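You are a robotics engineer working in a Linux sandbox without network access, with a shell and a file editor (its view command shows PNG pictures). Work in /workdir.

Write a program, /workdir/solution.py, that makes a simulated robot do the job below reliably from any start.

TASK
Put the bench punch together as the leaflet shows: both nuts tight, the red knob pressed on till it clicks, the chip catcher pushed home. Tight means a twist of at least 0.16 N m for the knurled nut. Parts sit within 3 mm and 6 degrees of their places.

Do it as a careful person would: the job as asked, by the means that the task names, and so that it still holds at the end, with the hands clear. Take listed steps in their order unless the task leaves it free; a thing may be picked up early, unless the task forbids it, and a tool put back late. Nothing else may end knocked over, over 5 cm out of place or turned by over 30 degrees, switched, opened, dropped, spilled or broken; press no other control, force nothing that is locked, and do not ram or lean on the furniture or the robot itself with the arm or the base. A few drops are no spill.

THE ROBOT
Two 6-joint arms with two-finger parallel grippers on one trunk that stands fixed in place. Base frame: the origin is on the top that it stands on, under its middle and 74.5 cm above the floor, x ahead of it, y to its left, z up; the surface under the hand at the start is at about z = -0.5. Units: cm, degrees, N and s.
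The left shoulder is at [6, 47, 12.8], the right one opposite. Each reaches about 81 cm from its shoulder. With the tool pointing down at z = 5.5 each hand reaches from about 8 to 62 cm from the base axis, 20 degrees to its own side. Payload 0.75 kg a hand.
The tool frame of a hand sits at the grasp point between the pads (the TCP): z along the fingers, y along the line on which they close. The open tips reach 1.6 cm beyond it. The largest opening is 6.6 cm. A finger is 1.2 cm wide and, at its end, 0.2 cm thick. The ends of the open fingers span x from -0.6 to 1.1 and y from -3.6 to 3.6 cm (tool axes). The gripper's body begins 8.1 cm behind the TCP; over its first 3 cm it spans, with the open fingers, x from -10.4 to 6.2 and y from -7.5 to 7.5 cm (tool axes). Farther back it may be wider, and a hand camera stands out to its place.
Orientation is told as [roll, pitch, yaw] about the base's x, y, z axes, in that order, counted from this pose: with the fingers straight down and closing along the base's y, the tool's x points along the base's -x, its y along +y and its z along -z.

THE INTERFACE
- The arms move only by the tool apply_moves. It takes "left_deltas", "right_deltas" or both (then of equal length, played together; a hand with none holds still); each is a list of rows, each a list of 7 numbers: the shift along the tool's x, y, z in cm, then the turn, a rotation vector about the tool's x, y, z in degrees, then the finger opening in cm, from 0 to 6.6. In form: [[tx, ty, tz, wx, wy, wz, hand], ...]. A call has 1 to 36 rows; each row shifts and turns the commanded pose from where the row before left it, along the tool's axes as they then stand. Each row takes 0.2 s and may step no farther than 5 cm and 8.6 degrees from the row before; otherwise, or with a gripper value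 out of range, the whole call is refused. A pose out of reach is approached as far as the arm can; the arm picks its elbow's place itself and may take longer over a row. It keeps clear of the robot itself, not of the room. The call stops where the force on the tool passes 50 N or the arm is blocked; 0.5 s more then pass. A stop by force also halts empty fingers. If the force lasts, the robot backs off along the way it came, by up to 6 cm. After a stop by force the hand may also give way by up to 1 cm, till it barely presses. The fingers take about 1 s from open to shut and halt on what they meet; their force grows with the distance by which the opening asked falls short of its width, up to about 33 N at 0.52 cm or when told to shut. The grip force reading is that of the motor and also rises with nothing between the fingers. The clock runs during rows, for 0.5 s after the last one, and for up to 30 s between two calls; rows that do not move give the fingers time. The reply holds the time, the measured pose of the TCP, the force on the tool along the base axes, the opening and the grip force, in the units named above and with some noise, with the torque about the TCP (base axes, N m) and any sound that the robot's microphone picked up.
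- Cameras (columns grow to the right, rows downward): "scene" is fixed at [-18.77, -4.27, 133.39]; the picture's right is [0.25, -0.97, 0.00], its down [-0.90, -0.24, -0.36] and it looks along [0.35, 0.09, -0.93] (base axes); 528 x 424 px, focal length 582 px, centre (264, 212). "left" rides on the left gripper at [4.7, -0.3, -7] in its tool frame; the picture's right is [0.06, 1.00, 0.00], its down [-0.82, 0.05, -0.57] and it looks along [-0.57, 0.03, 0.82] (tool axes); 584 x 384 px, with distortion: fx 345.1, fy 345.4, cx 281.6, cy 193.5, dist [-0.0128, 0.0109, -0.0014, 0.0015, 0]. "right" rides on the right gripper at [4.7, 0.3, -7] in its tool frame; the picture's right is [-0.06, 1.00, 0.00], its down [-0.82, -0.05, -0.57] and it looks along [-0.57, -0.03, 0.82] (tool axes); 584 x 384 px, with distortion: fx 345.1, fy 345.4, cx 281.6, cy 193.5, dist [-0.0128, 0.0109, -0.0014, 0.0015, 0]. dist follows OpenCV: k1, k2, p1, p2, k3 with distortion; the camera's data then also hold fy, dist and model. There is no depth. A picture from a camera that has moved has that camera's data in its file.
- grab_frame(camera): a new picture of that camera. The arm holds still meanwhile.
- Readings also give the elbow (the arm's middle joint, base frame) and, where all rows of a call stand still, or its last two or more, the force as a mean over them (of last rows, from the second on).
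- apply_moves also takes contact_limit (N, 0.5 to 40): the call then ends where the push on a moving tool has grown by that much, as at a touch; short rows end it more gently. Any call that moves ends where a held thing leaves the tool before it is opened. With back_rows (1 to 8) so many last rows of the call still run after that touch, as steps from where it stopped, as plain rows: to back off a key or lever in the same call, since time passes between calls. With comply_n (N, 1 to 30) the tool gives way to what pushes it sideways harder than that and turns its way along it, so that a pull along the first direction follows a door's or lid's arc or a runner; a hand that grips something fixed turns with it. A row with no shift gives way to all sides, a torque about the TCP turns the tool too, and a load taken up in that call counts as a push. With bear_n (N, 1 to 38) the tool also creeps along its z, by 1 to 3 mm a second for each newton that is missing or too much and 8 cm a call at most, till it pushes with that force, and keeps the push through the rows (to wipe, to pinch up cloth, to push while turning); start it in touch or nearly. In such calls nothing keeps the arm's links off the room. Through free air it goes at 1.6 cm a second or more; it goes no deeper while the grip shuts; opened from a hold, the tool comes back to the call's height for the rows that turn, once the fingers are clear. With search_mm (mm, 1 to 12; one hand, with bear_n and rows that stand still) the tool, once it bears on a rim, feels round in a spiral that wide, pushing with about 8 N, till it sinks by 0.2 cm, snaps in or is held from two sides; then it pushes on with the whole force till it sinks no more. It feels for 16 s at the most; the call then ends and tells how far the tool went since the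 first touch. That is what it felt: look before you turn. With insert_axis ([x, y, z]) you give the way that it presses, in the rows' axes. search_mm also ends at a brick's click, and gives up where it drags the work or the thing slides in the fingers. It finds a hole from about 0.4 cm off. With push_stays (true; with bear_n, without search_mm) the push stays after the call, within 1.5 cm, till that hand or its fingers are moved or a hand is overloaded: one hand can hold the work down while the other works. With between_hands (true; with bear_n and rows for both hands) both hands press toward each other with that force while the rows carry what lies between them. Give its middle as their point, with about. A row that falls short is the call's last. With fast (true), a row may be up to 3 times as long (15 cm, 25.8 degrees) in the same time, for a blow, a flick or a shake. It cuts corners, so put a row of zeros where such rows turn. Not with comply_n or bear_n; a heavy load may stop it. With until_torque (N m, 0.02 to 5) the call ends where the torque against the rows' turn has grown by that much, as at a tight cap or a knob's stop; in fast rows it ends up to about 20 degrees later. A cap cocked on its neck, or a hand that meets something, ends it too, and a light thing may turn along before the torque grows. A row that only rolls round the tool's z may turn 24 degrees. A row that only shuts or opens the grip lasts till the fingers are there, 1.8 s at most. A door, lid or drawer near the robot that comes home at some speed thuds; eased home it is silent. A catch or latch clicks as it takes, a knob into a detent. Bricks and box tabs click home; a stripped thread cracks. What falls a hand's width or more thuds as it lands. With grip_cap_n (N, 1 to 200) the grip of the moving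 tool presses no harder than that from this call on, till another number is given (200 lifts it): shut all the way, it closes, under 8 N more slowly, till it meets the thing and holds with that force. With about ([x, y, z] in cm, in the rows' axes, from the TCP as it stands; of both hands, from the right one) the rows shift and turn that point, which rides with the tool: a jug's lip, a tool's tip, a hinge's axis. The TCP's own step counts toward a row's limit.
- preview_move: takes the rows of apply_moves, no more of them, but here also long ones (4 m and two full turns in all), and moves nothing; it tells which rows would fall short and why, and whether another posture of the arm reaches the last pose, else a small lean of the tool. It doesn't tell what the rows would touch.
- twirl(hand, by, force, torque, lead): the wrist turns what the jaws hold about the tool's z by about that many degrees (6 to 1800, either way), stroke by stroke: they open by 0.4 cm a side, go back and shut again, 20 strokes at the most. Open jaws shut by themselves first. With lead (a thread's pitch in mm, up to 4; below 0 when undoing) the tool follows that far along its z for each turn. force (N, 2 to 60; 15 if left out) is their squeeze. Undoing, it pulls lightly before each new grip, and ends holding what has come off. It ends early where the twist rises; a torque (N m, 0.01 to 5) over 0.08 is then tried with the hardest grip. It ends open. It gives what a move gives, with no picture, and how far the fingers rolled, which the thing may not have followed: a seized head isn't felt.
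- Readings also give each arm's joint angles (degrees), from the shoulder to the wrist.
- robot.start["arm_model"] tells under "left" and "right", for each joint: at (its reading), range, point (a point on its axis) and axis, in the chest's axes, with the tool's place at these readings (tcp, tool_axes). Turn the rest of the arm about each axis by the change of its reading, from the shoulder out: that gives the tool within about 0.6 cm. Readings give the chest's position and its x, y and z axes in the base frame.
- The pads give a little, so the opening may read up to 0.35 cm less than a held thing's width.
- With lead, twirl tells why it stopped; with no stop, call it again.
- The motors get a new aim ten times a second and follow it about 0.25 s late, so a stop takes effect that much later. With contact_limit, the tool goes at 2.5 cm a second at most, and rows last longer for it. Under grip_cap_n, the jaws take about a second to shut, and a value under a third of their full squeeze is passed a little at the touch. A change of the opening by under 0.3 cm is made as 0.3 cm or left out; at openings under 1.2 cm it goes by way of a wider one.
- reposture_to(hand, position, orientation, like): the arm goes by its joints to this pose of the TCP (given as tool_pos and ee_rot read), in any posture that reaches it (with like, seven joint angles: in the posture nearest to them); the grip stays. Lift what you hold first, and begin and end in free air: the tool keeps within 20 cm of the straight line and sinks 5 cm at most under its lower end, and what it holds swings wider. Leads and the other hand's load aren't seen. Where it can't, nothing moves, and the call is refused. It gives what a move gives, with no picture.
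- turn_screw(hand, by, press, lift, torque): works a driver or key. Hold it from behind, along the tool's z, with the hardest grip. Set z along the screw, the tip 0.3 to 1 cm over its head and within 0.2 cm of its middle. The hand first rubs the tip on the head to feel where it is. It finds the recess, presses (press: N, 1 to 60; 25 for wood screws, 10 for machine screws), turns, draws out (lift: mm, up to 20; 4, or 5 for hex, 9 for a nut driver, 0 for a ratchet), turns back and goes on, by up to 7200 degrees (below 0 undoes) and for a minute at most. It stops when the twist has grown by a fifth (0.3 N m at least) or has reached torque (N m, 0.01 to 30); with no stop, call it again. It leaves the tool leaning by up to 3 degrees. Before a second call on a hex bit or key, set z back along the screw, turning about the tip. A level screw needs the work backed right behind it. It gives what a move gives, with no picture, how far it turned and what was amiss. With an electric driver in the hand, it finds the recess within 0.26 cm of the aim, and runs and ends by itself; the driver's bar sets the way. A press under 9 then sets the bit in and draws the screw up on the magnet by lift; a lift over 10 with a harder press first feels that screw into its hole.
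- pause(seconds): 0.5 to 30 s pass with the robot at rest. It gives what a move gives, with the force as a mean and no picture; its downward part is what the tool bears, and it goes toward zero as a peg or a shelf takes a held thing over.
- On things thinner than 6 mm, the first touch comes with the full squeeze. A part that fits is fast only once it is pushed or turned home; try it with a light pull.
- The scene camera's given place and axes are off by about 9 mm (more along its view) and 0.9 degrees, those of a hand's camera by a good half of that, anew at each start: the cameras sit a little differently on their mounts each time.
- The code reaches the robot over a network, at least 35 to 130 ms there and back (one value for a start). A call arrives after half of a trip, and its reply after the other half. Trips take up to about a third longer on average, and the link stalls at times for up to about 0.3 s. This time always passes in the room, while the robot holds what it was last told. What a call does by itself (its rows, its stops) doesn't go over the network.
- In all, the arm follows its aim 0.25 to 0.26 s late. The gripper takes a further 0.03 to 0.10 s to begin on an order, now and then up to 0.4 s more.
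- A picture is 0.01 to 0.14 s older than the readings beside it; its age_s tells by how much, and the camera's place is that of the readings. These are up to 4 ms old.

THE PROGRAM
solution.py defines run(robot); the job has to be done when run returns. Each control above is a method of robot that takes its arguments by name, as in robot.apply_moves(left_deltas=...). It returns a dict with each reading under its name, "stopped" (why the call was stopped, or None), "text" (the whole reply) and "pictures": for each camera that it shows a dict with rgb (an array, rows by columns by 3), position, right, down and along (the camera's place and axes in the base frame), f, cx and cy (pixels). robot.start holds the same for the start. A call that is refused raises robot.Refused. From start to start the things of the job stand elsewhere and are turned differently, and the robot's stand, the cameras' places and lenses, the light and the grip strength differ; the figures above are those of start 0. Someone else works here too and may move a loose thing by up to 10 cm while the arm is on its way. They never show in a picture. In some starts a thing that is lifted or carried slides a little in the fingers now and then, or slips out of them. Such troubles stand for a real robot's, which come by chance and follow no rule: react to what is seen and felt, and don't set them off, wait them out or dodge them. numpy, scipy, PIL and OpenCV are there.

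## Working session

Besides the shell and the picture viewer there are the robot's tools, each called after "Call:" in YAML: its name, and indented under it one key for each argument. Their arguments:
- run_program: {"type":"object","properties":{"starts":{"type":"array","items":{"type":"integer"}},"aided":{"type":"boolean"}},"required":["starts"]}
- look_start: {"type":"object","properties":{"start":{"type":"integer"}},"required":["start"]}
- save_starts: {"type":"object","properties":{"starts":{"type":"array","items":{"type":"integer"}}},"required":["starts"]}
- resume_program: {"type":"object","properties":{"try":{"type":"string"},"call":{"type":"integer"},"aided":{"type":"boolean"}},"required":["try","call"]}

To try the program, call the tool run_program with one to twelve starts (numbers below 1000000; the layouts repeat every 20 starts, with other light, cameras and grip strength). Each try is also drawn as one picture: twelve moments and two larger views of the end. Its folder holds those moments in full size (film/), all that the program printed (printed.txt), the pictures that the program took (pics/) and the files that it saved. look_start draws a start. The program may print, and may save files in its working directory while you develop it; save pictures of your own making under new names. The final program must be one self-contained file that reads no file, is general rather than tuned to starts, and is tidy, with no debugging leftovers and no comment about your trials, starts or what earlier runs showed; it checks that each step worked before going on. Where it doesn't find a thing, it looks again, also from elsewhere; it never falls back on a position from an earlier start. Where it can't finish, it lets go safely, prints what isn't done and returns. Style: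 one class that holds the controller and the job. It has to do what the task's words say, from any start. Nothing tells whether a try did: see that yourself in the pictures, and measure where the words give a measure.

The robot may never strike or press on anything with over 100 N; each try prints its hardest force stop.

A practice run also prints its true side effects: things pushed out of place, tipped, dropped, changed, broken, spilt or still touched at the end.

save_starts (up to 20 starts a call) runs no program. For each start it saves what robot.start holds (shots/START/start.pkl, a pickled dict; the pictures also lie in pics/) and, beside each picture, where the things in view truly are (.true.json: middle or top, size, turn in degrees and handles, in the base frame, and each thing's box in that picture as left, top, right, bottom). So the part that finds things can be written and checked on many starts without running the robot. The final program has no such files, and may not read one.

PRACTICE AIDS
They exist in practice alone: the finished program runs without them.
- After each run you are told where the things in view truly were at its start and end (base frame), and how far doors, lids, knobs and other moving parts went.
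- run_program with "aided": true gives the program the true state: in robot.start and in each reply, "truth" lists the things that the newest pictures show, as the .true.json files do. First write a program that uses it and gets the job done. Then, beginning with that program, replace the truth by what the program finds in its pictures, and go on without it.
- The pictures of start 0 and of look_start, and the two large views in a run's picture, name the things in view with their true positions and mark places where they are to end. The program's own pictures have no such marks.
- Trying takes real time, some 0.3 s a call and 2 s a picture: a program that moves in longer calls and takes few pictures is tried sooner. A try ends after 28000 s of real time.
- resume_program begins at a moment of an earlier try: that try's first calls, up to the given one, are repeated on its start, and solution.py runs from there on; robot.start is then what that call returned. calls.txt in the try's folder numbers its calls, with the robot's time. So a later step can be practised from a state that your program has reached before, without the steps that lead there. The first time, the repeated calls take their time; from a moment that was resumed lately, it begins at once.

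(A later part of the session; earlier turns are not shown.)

View /workdir/tmp/all_230.png

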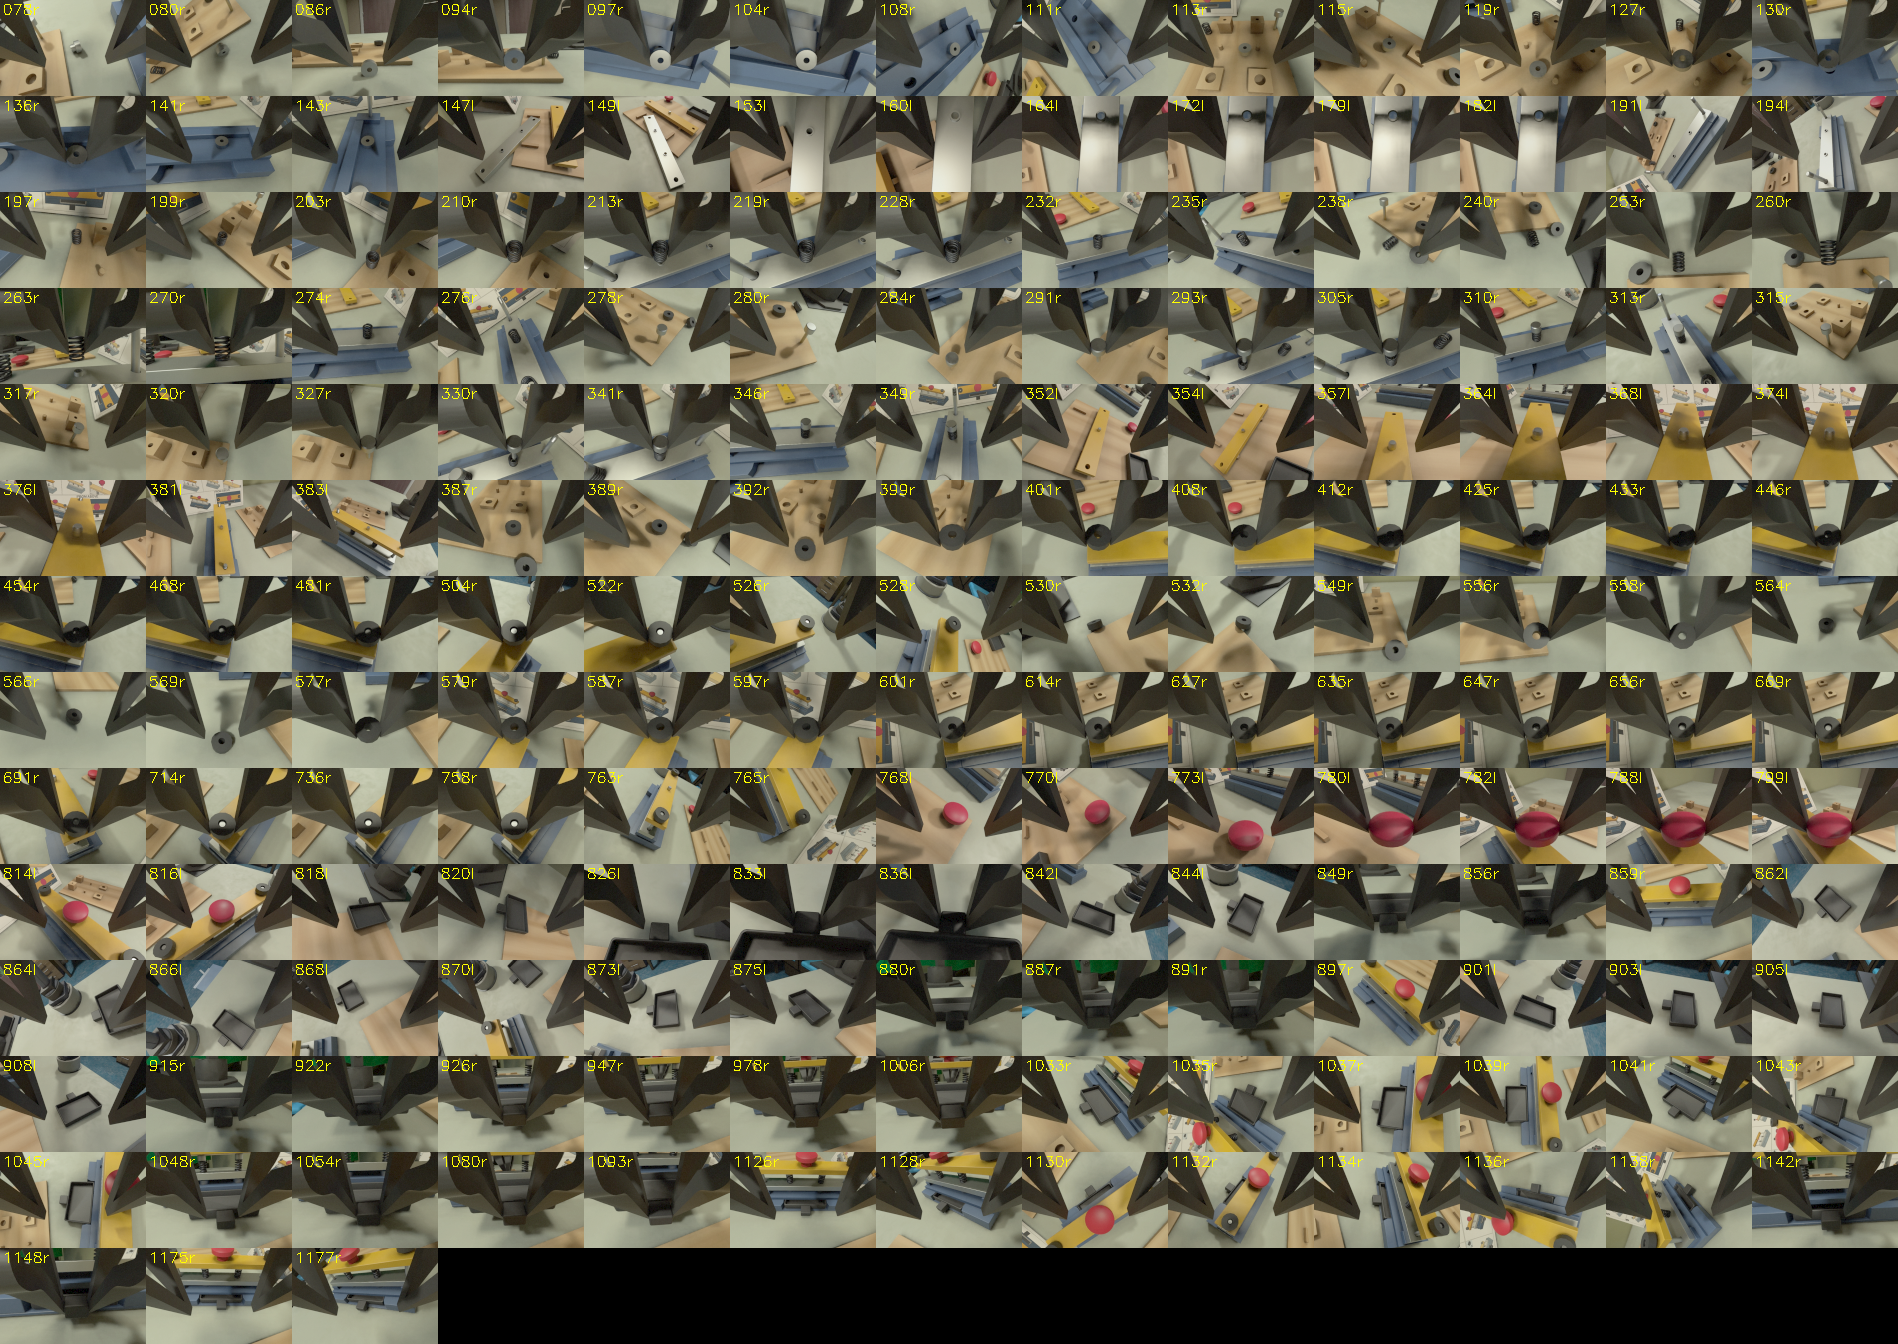

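View /workdir/tmp/all_222.png

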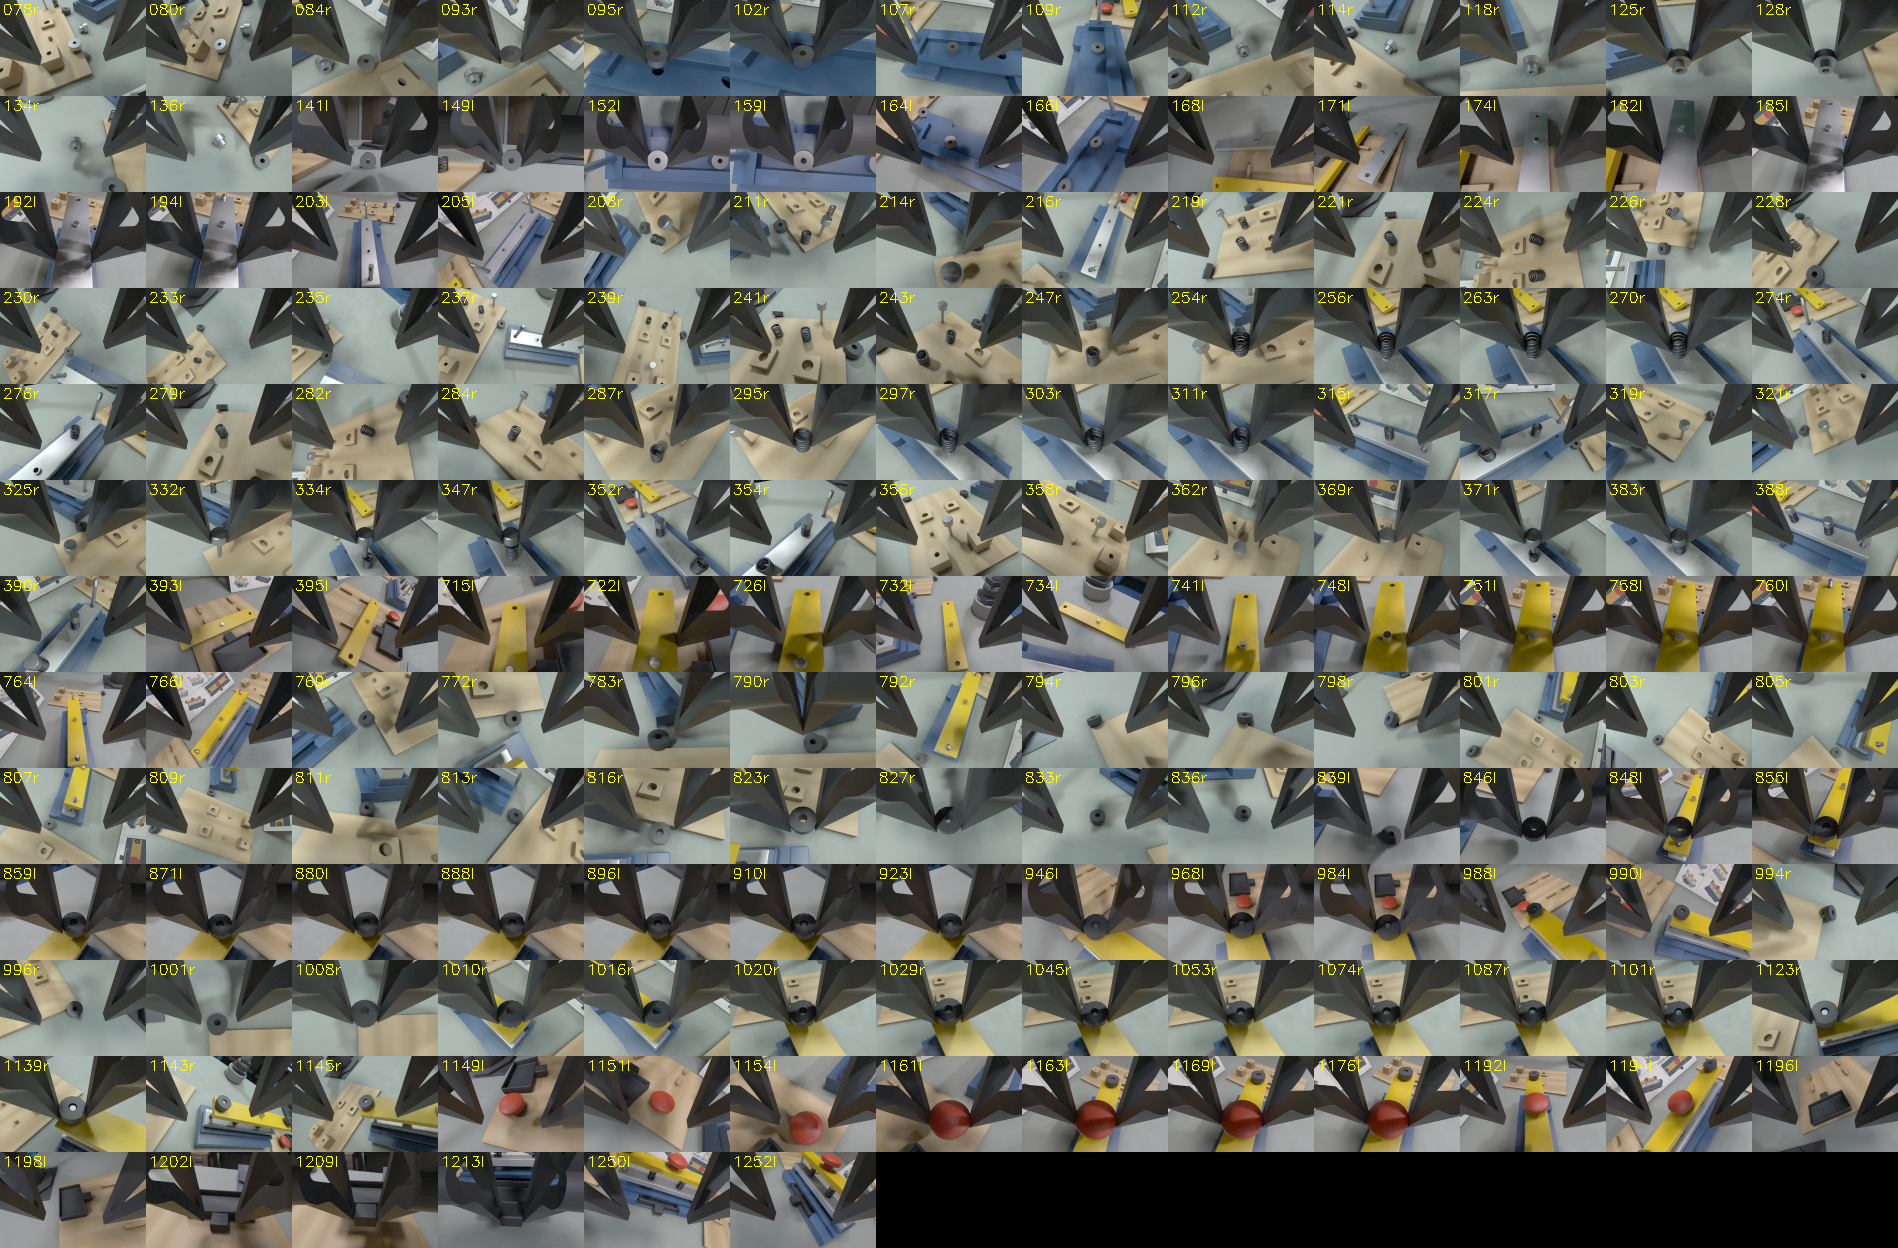

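View /workdir/tmp/all_223.png

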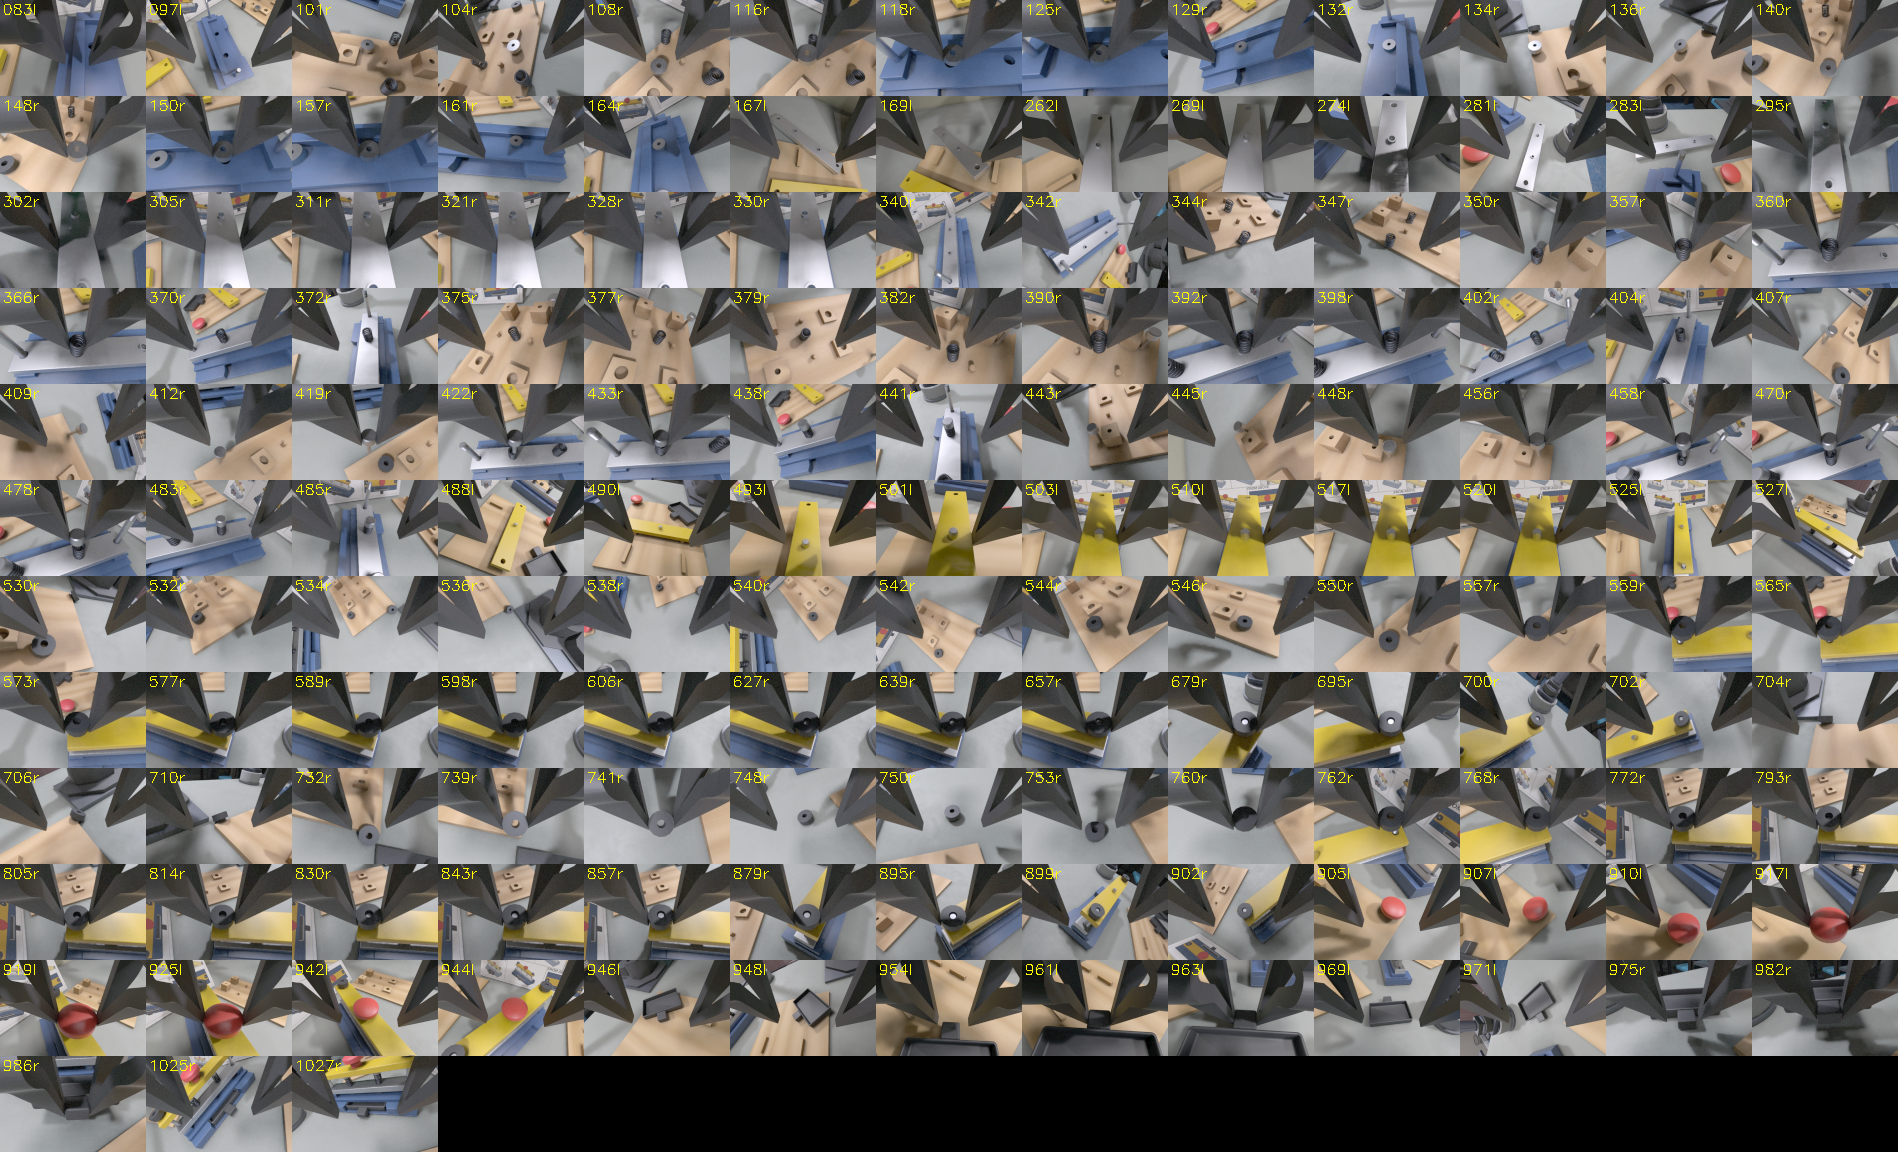

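View /workdir/tmp/all_212.png

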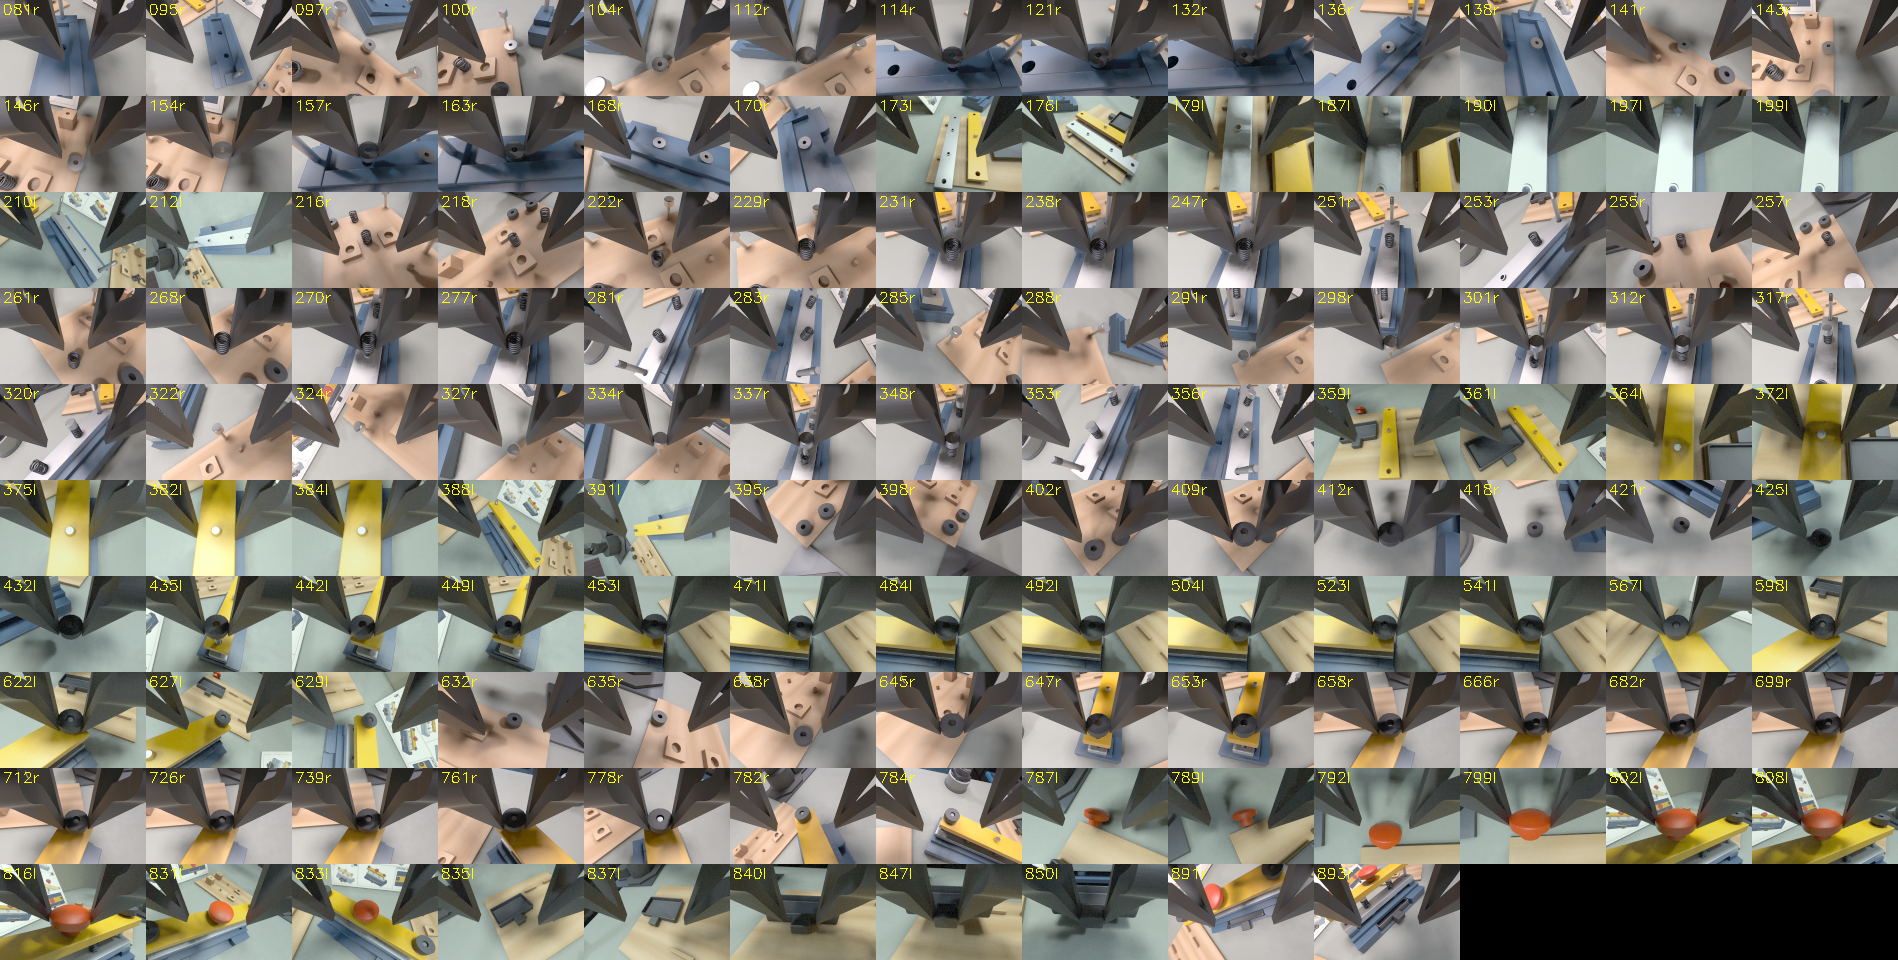

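View /workdir/tmp/all_213.png

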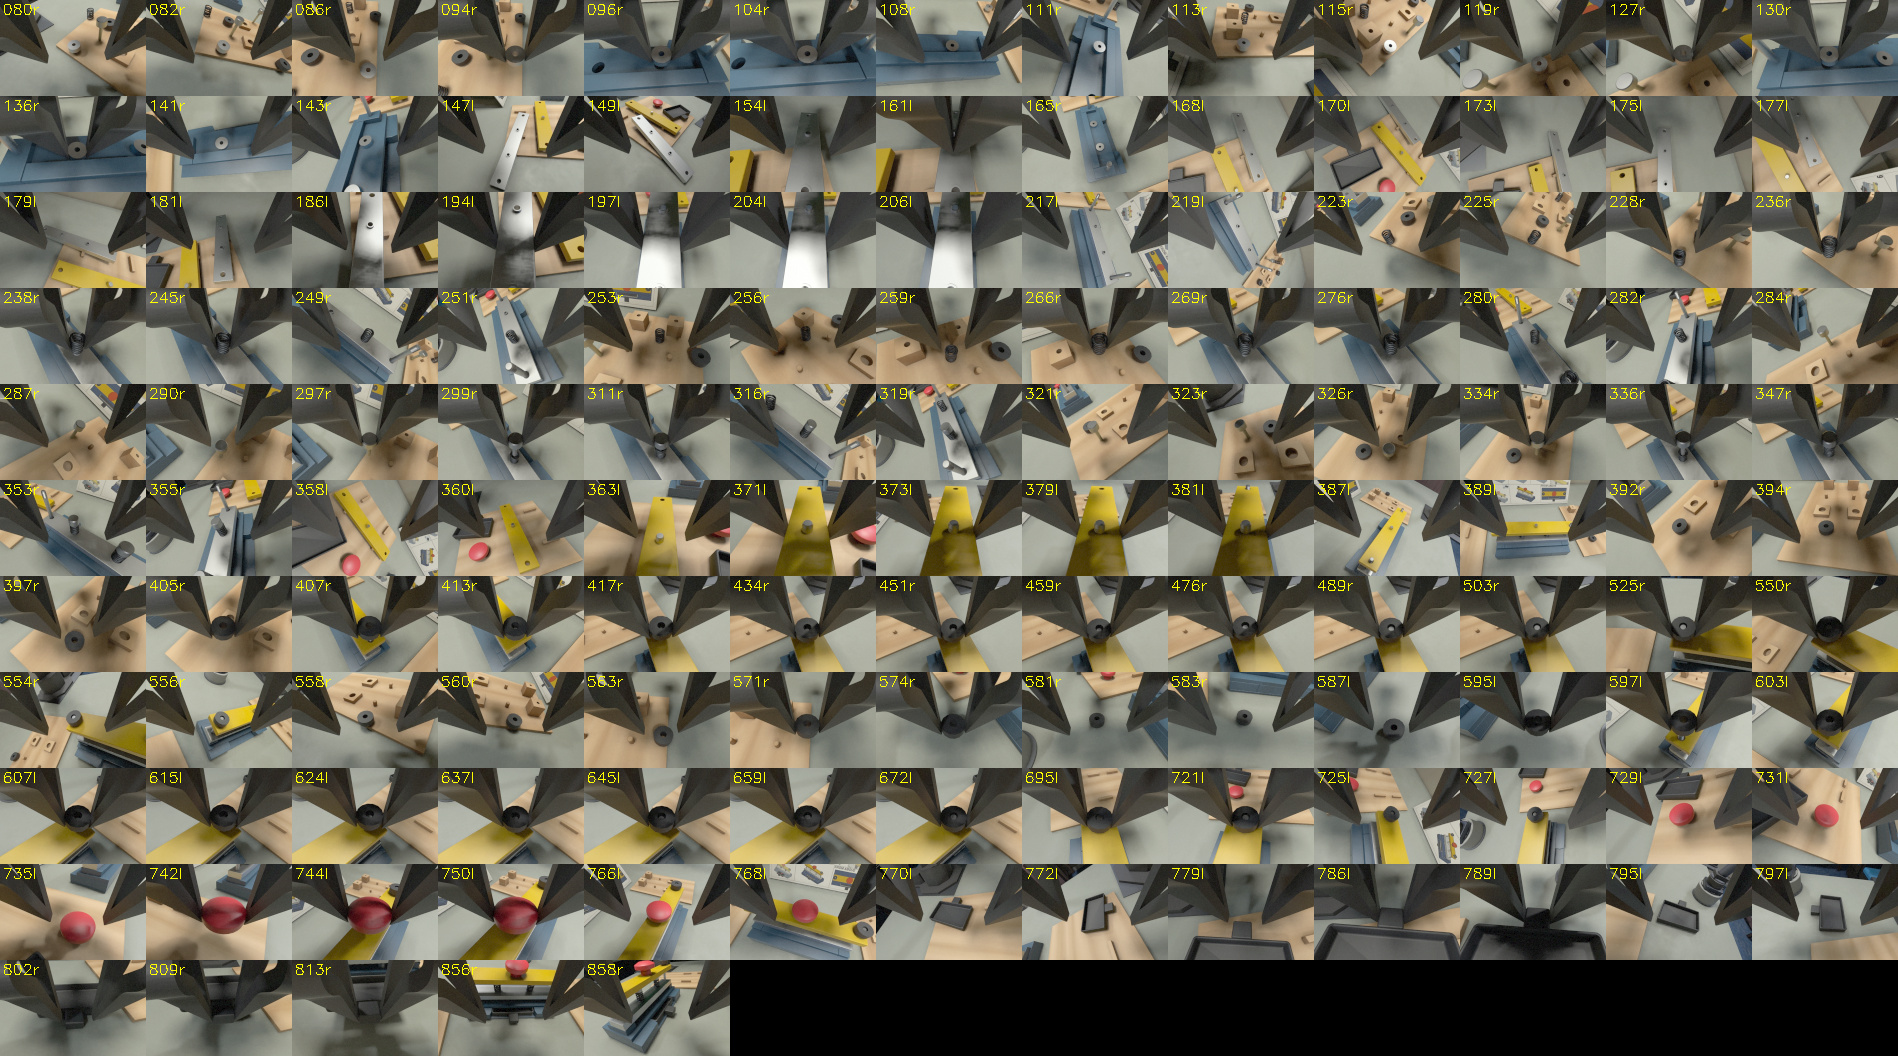

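View /workdir/tmp/all_217.png

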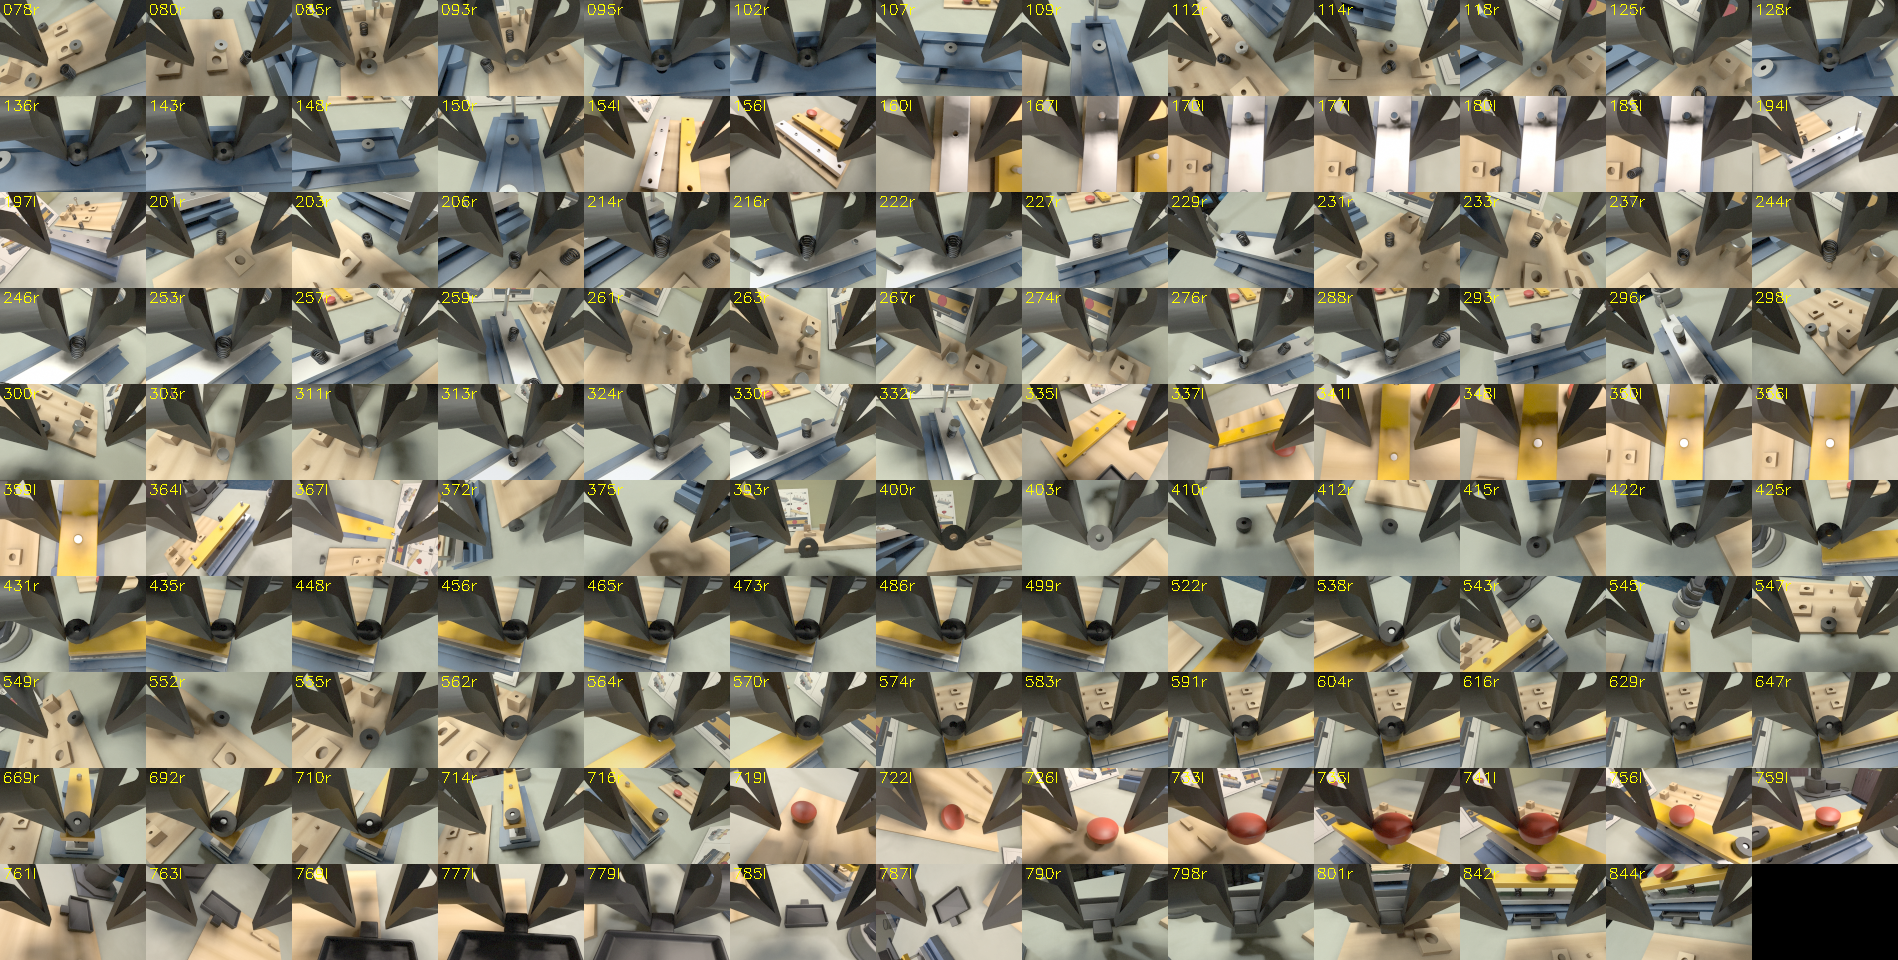

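View /workdir/tmp/all_218.png

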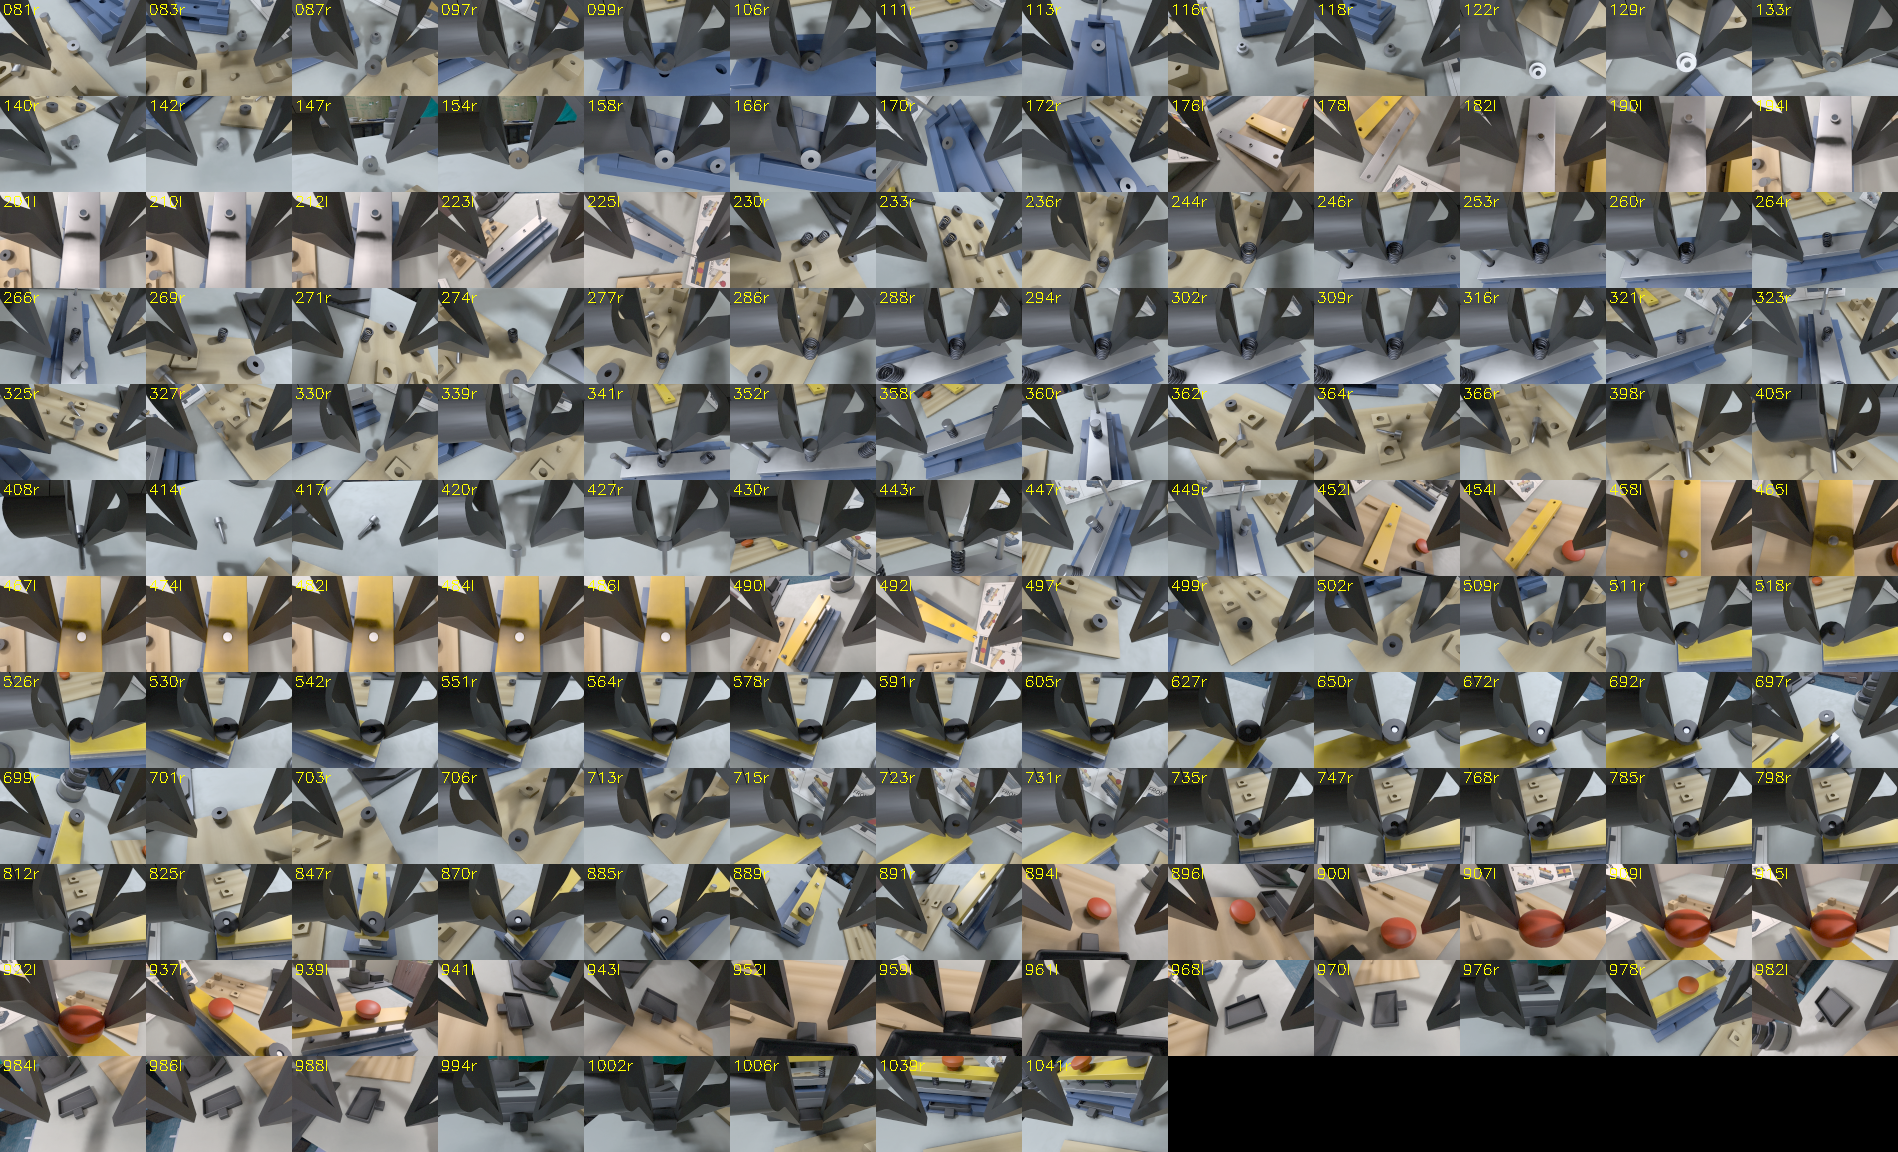

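View /workdir/tmp/all_221.png

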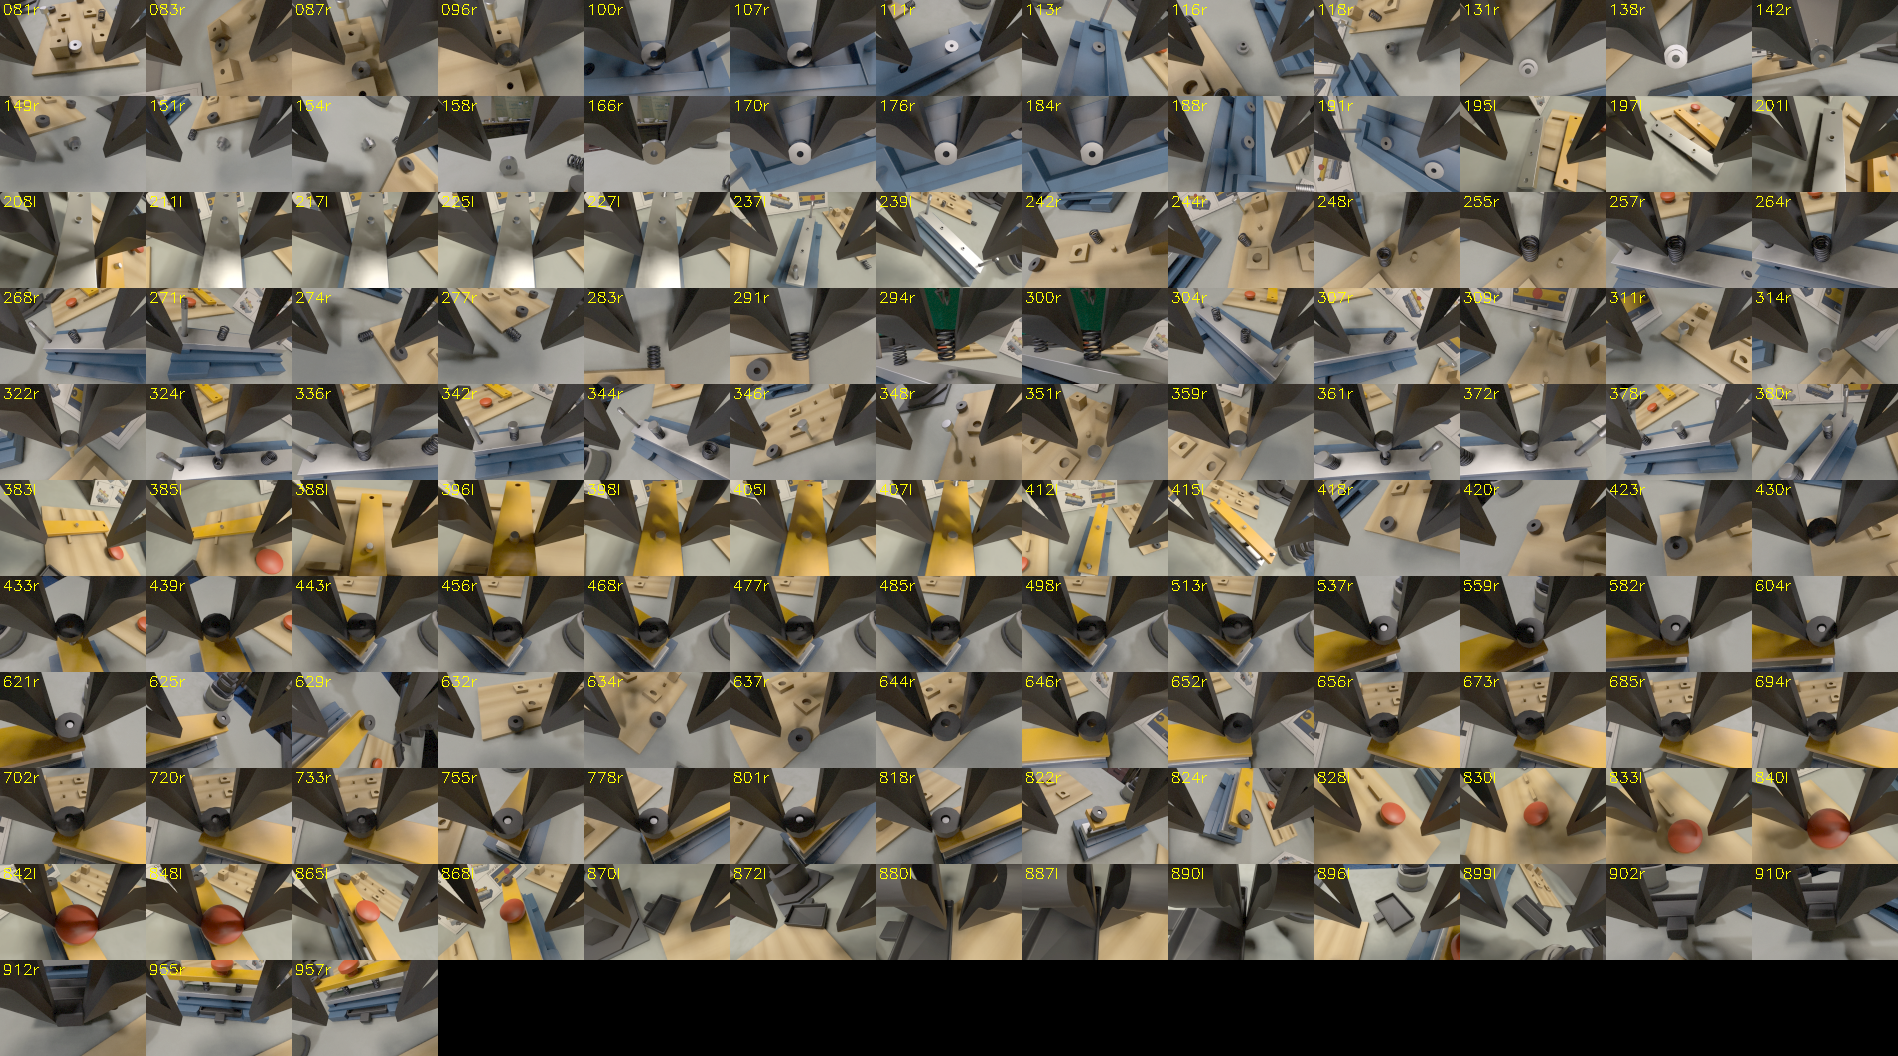

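View /workdir/tmp/all_225.png

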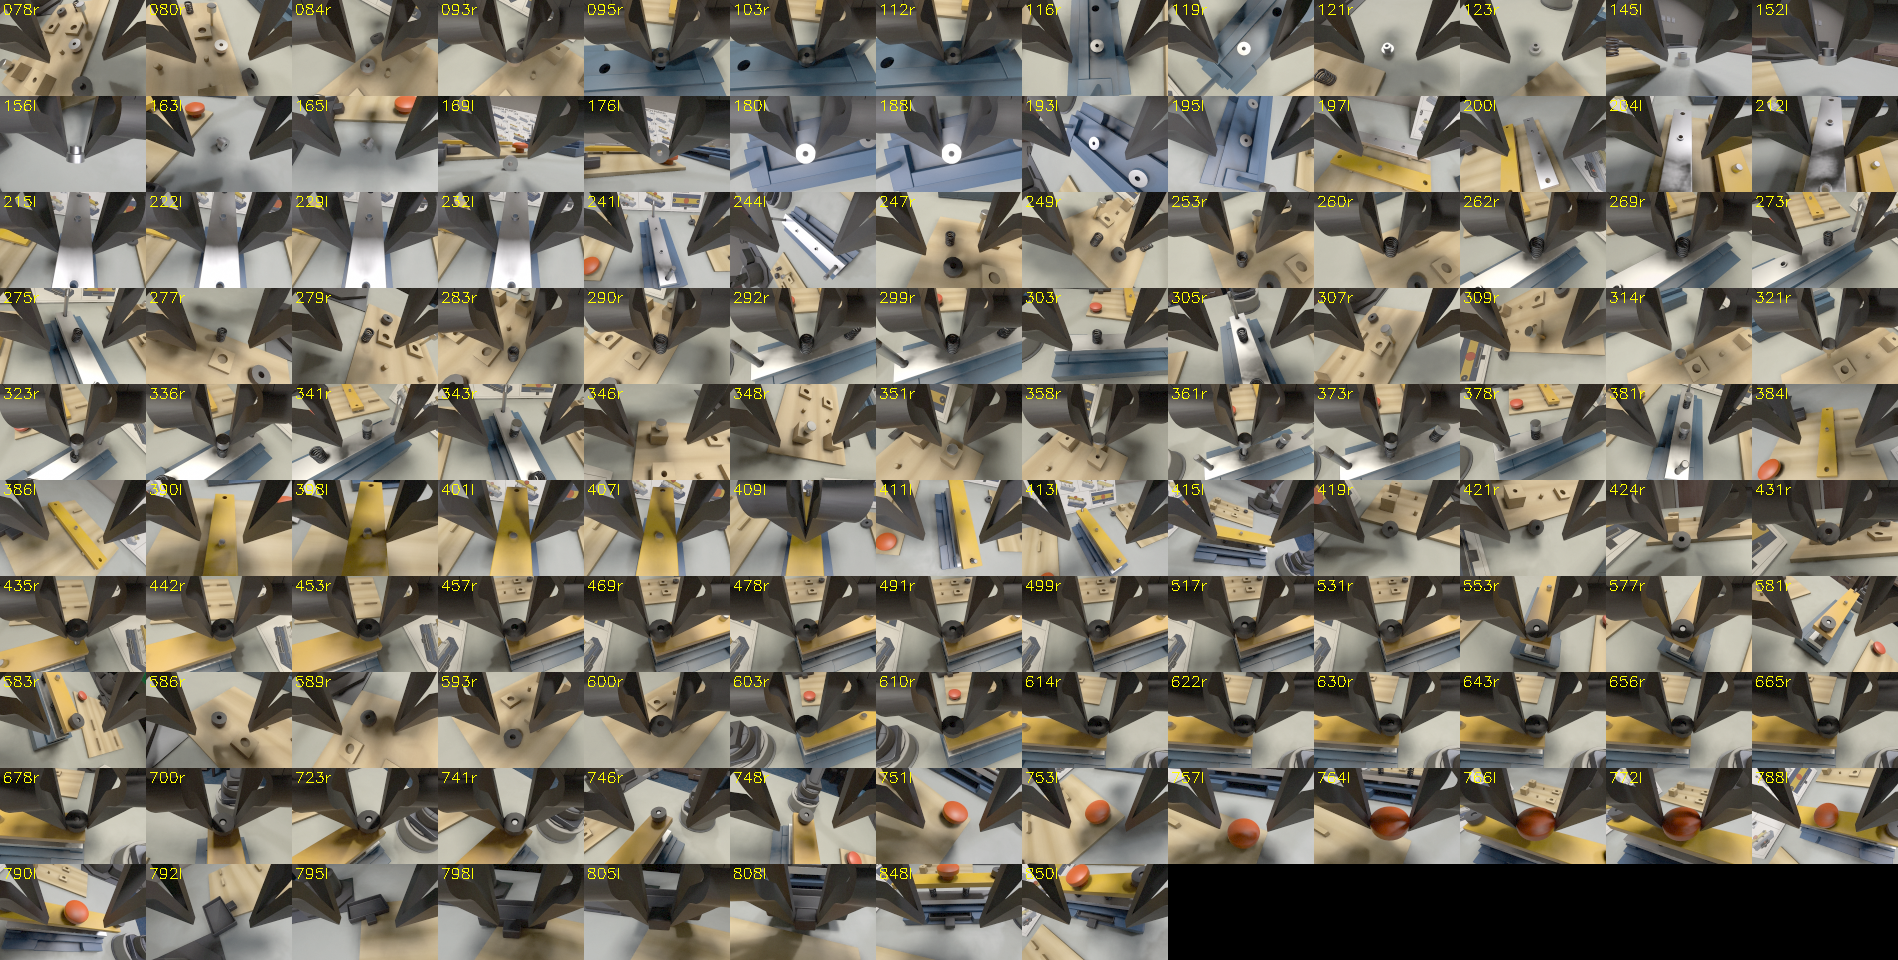

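```bash
cd /workdir; cmp solution.py runs/065_start211/solution.py && echo "solution.py is the file that was tried"
```

```text
solution.py is the file that was tried
```

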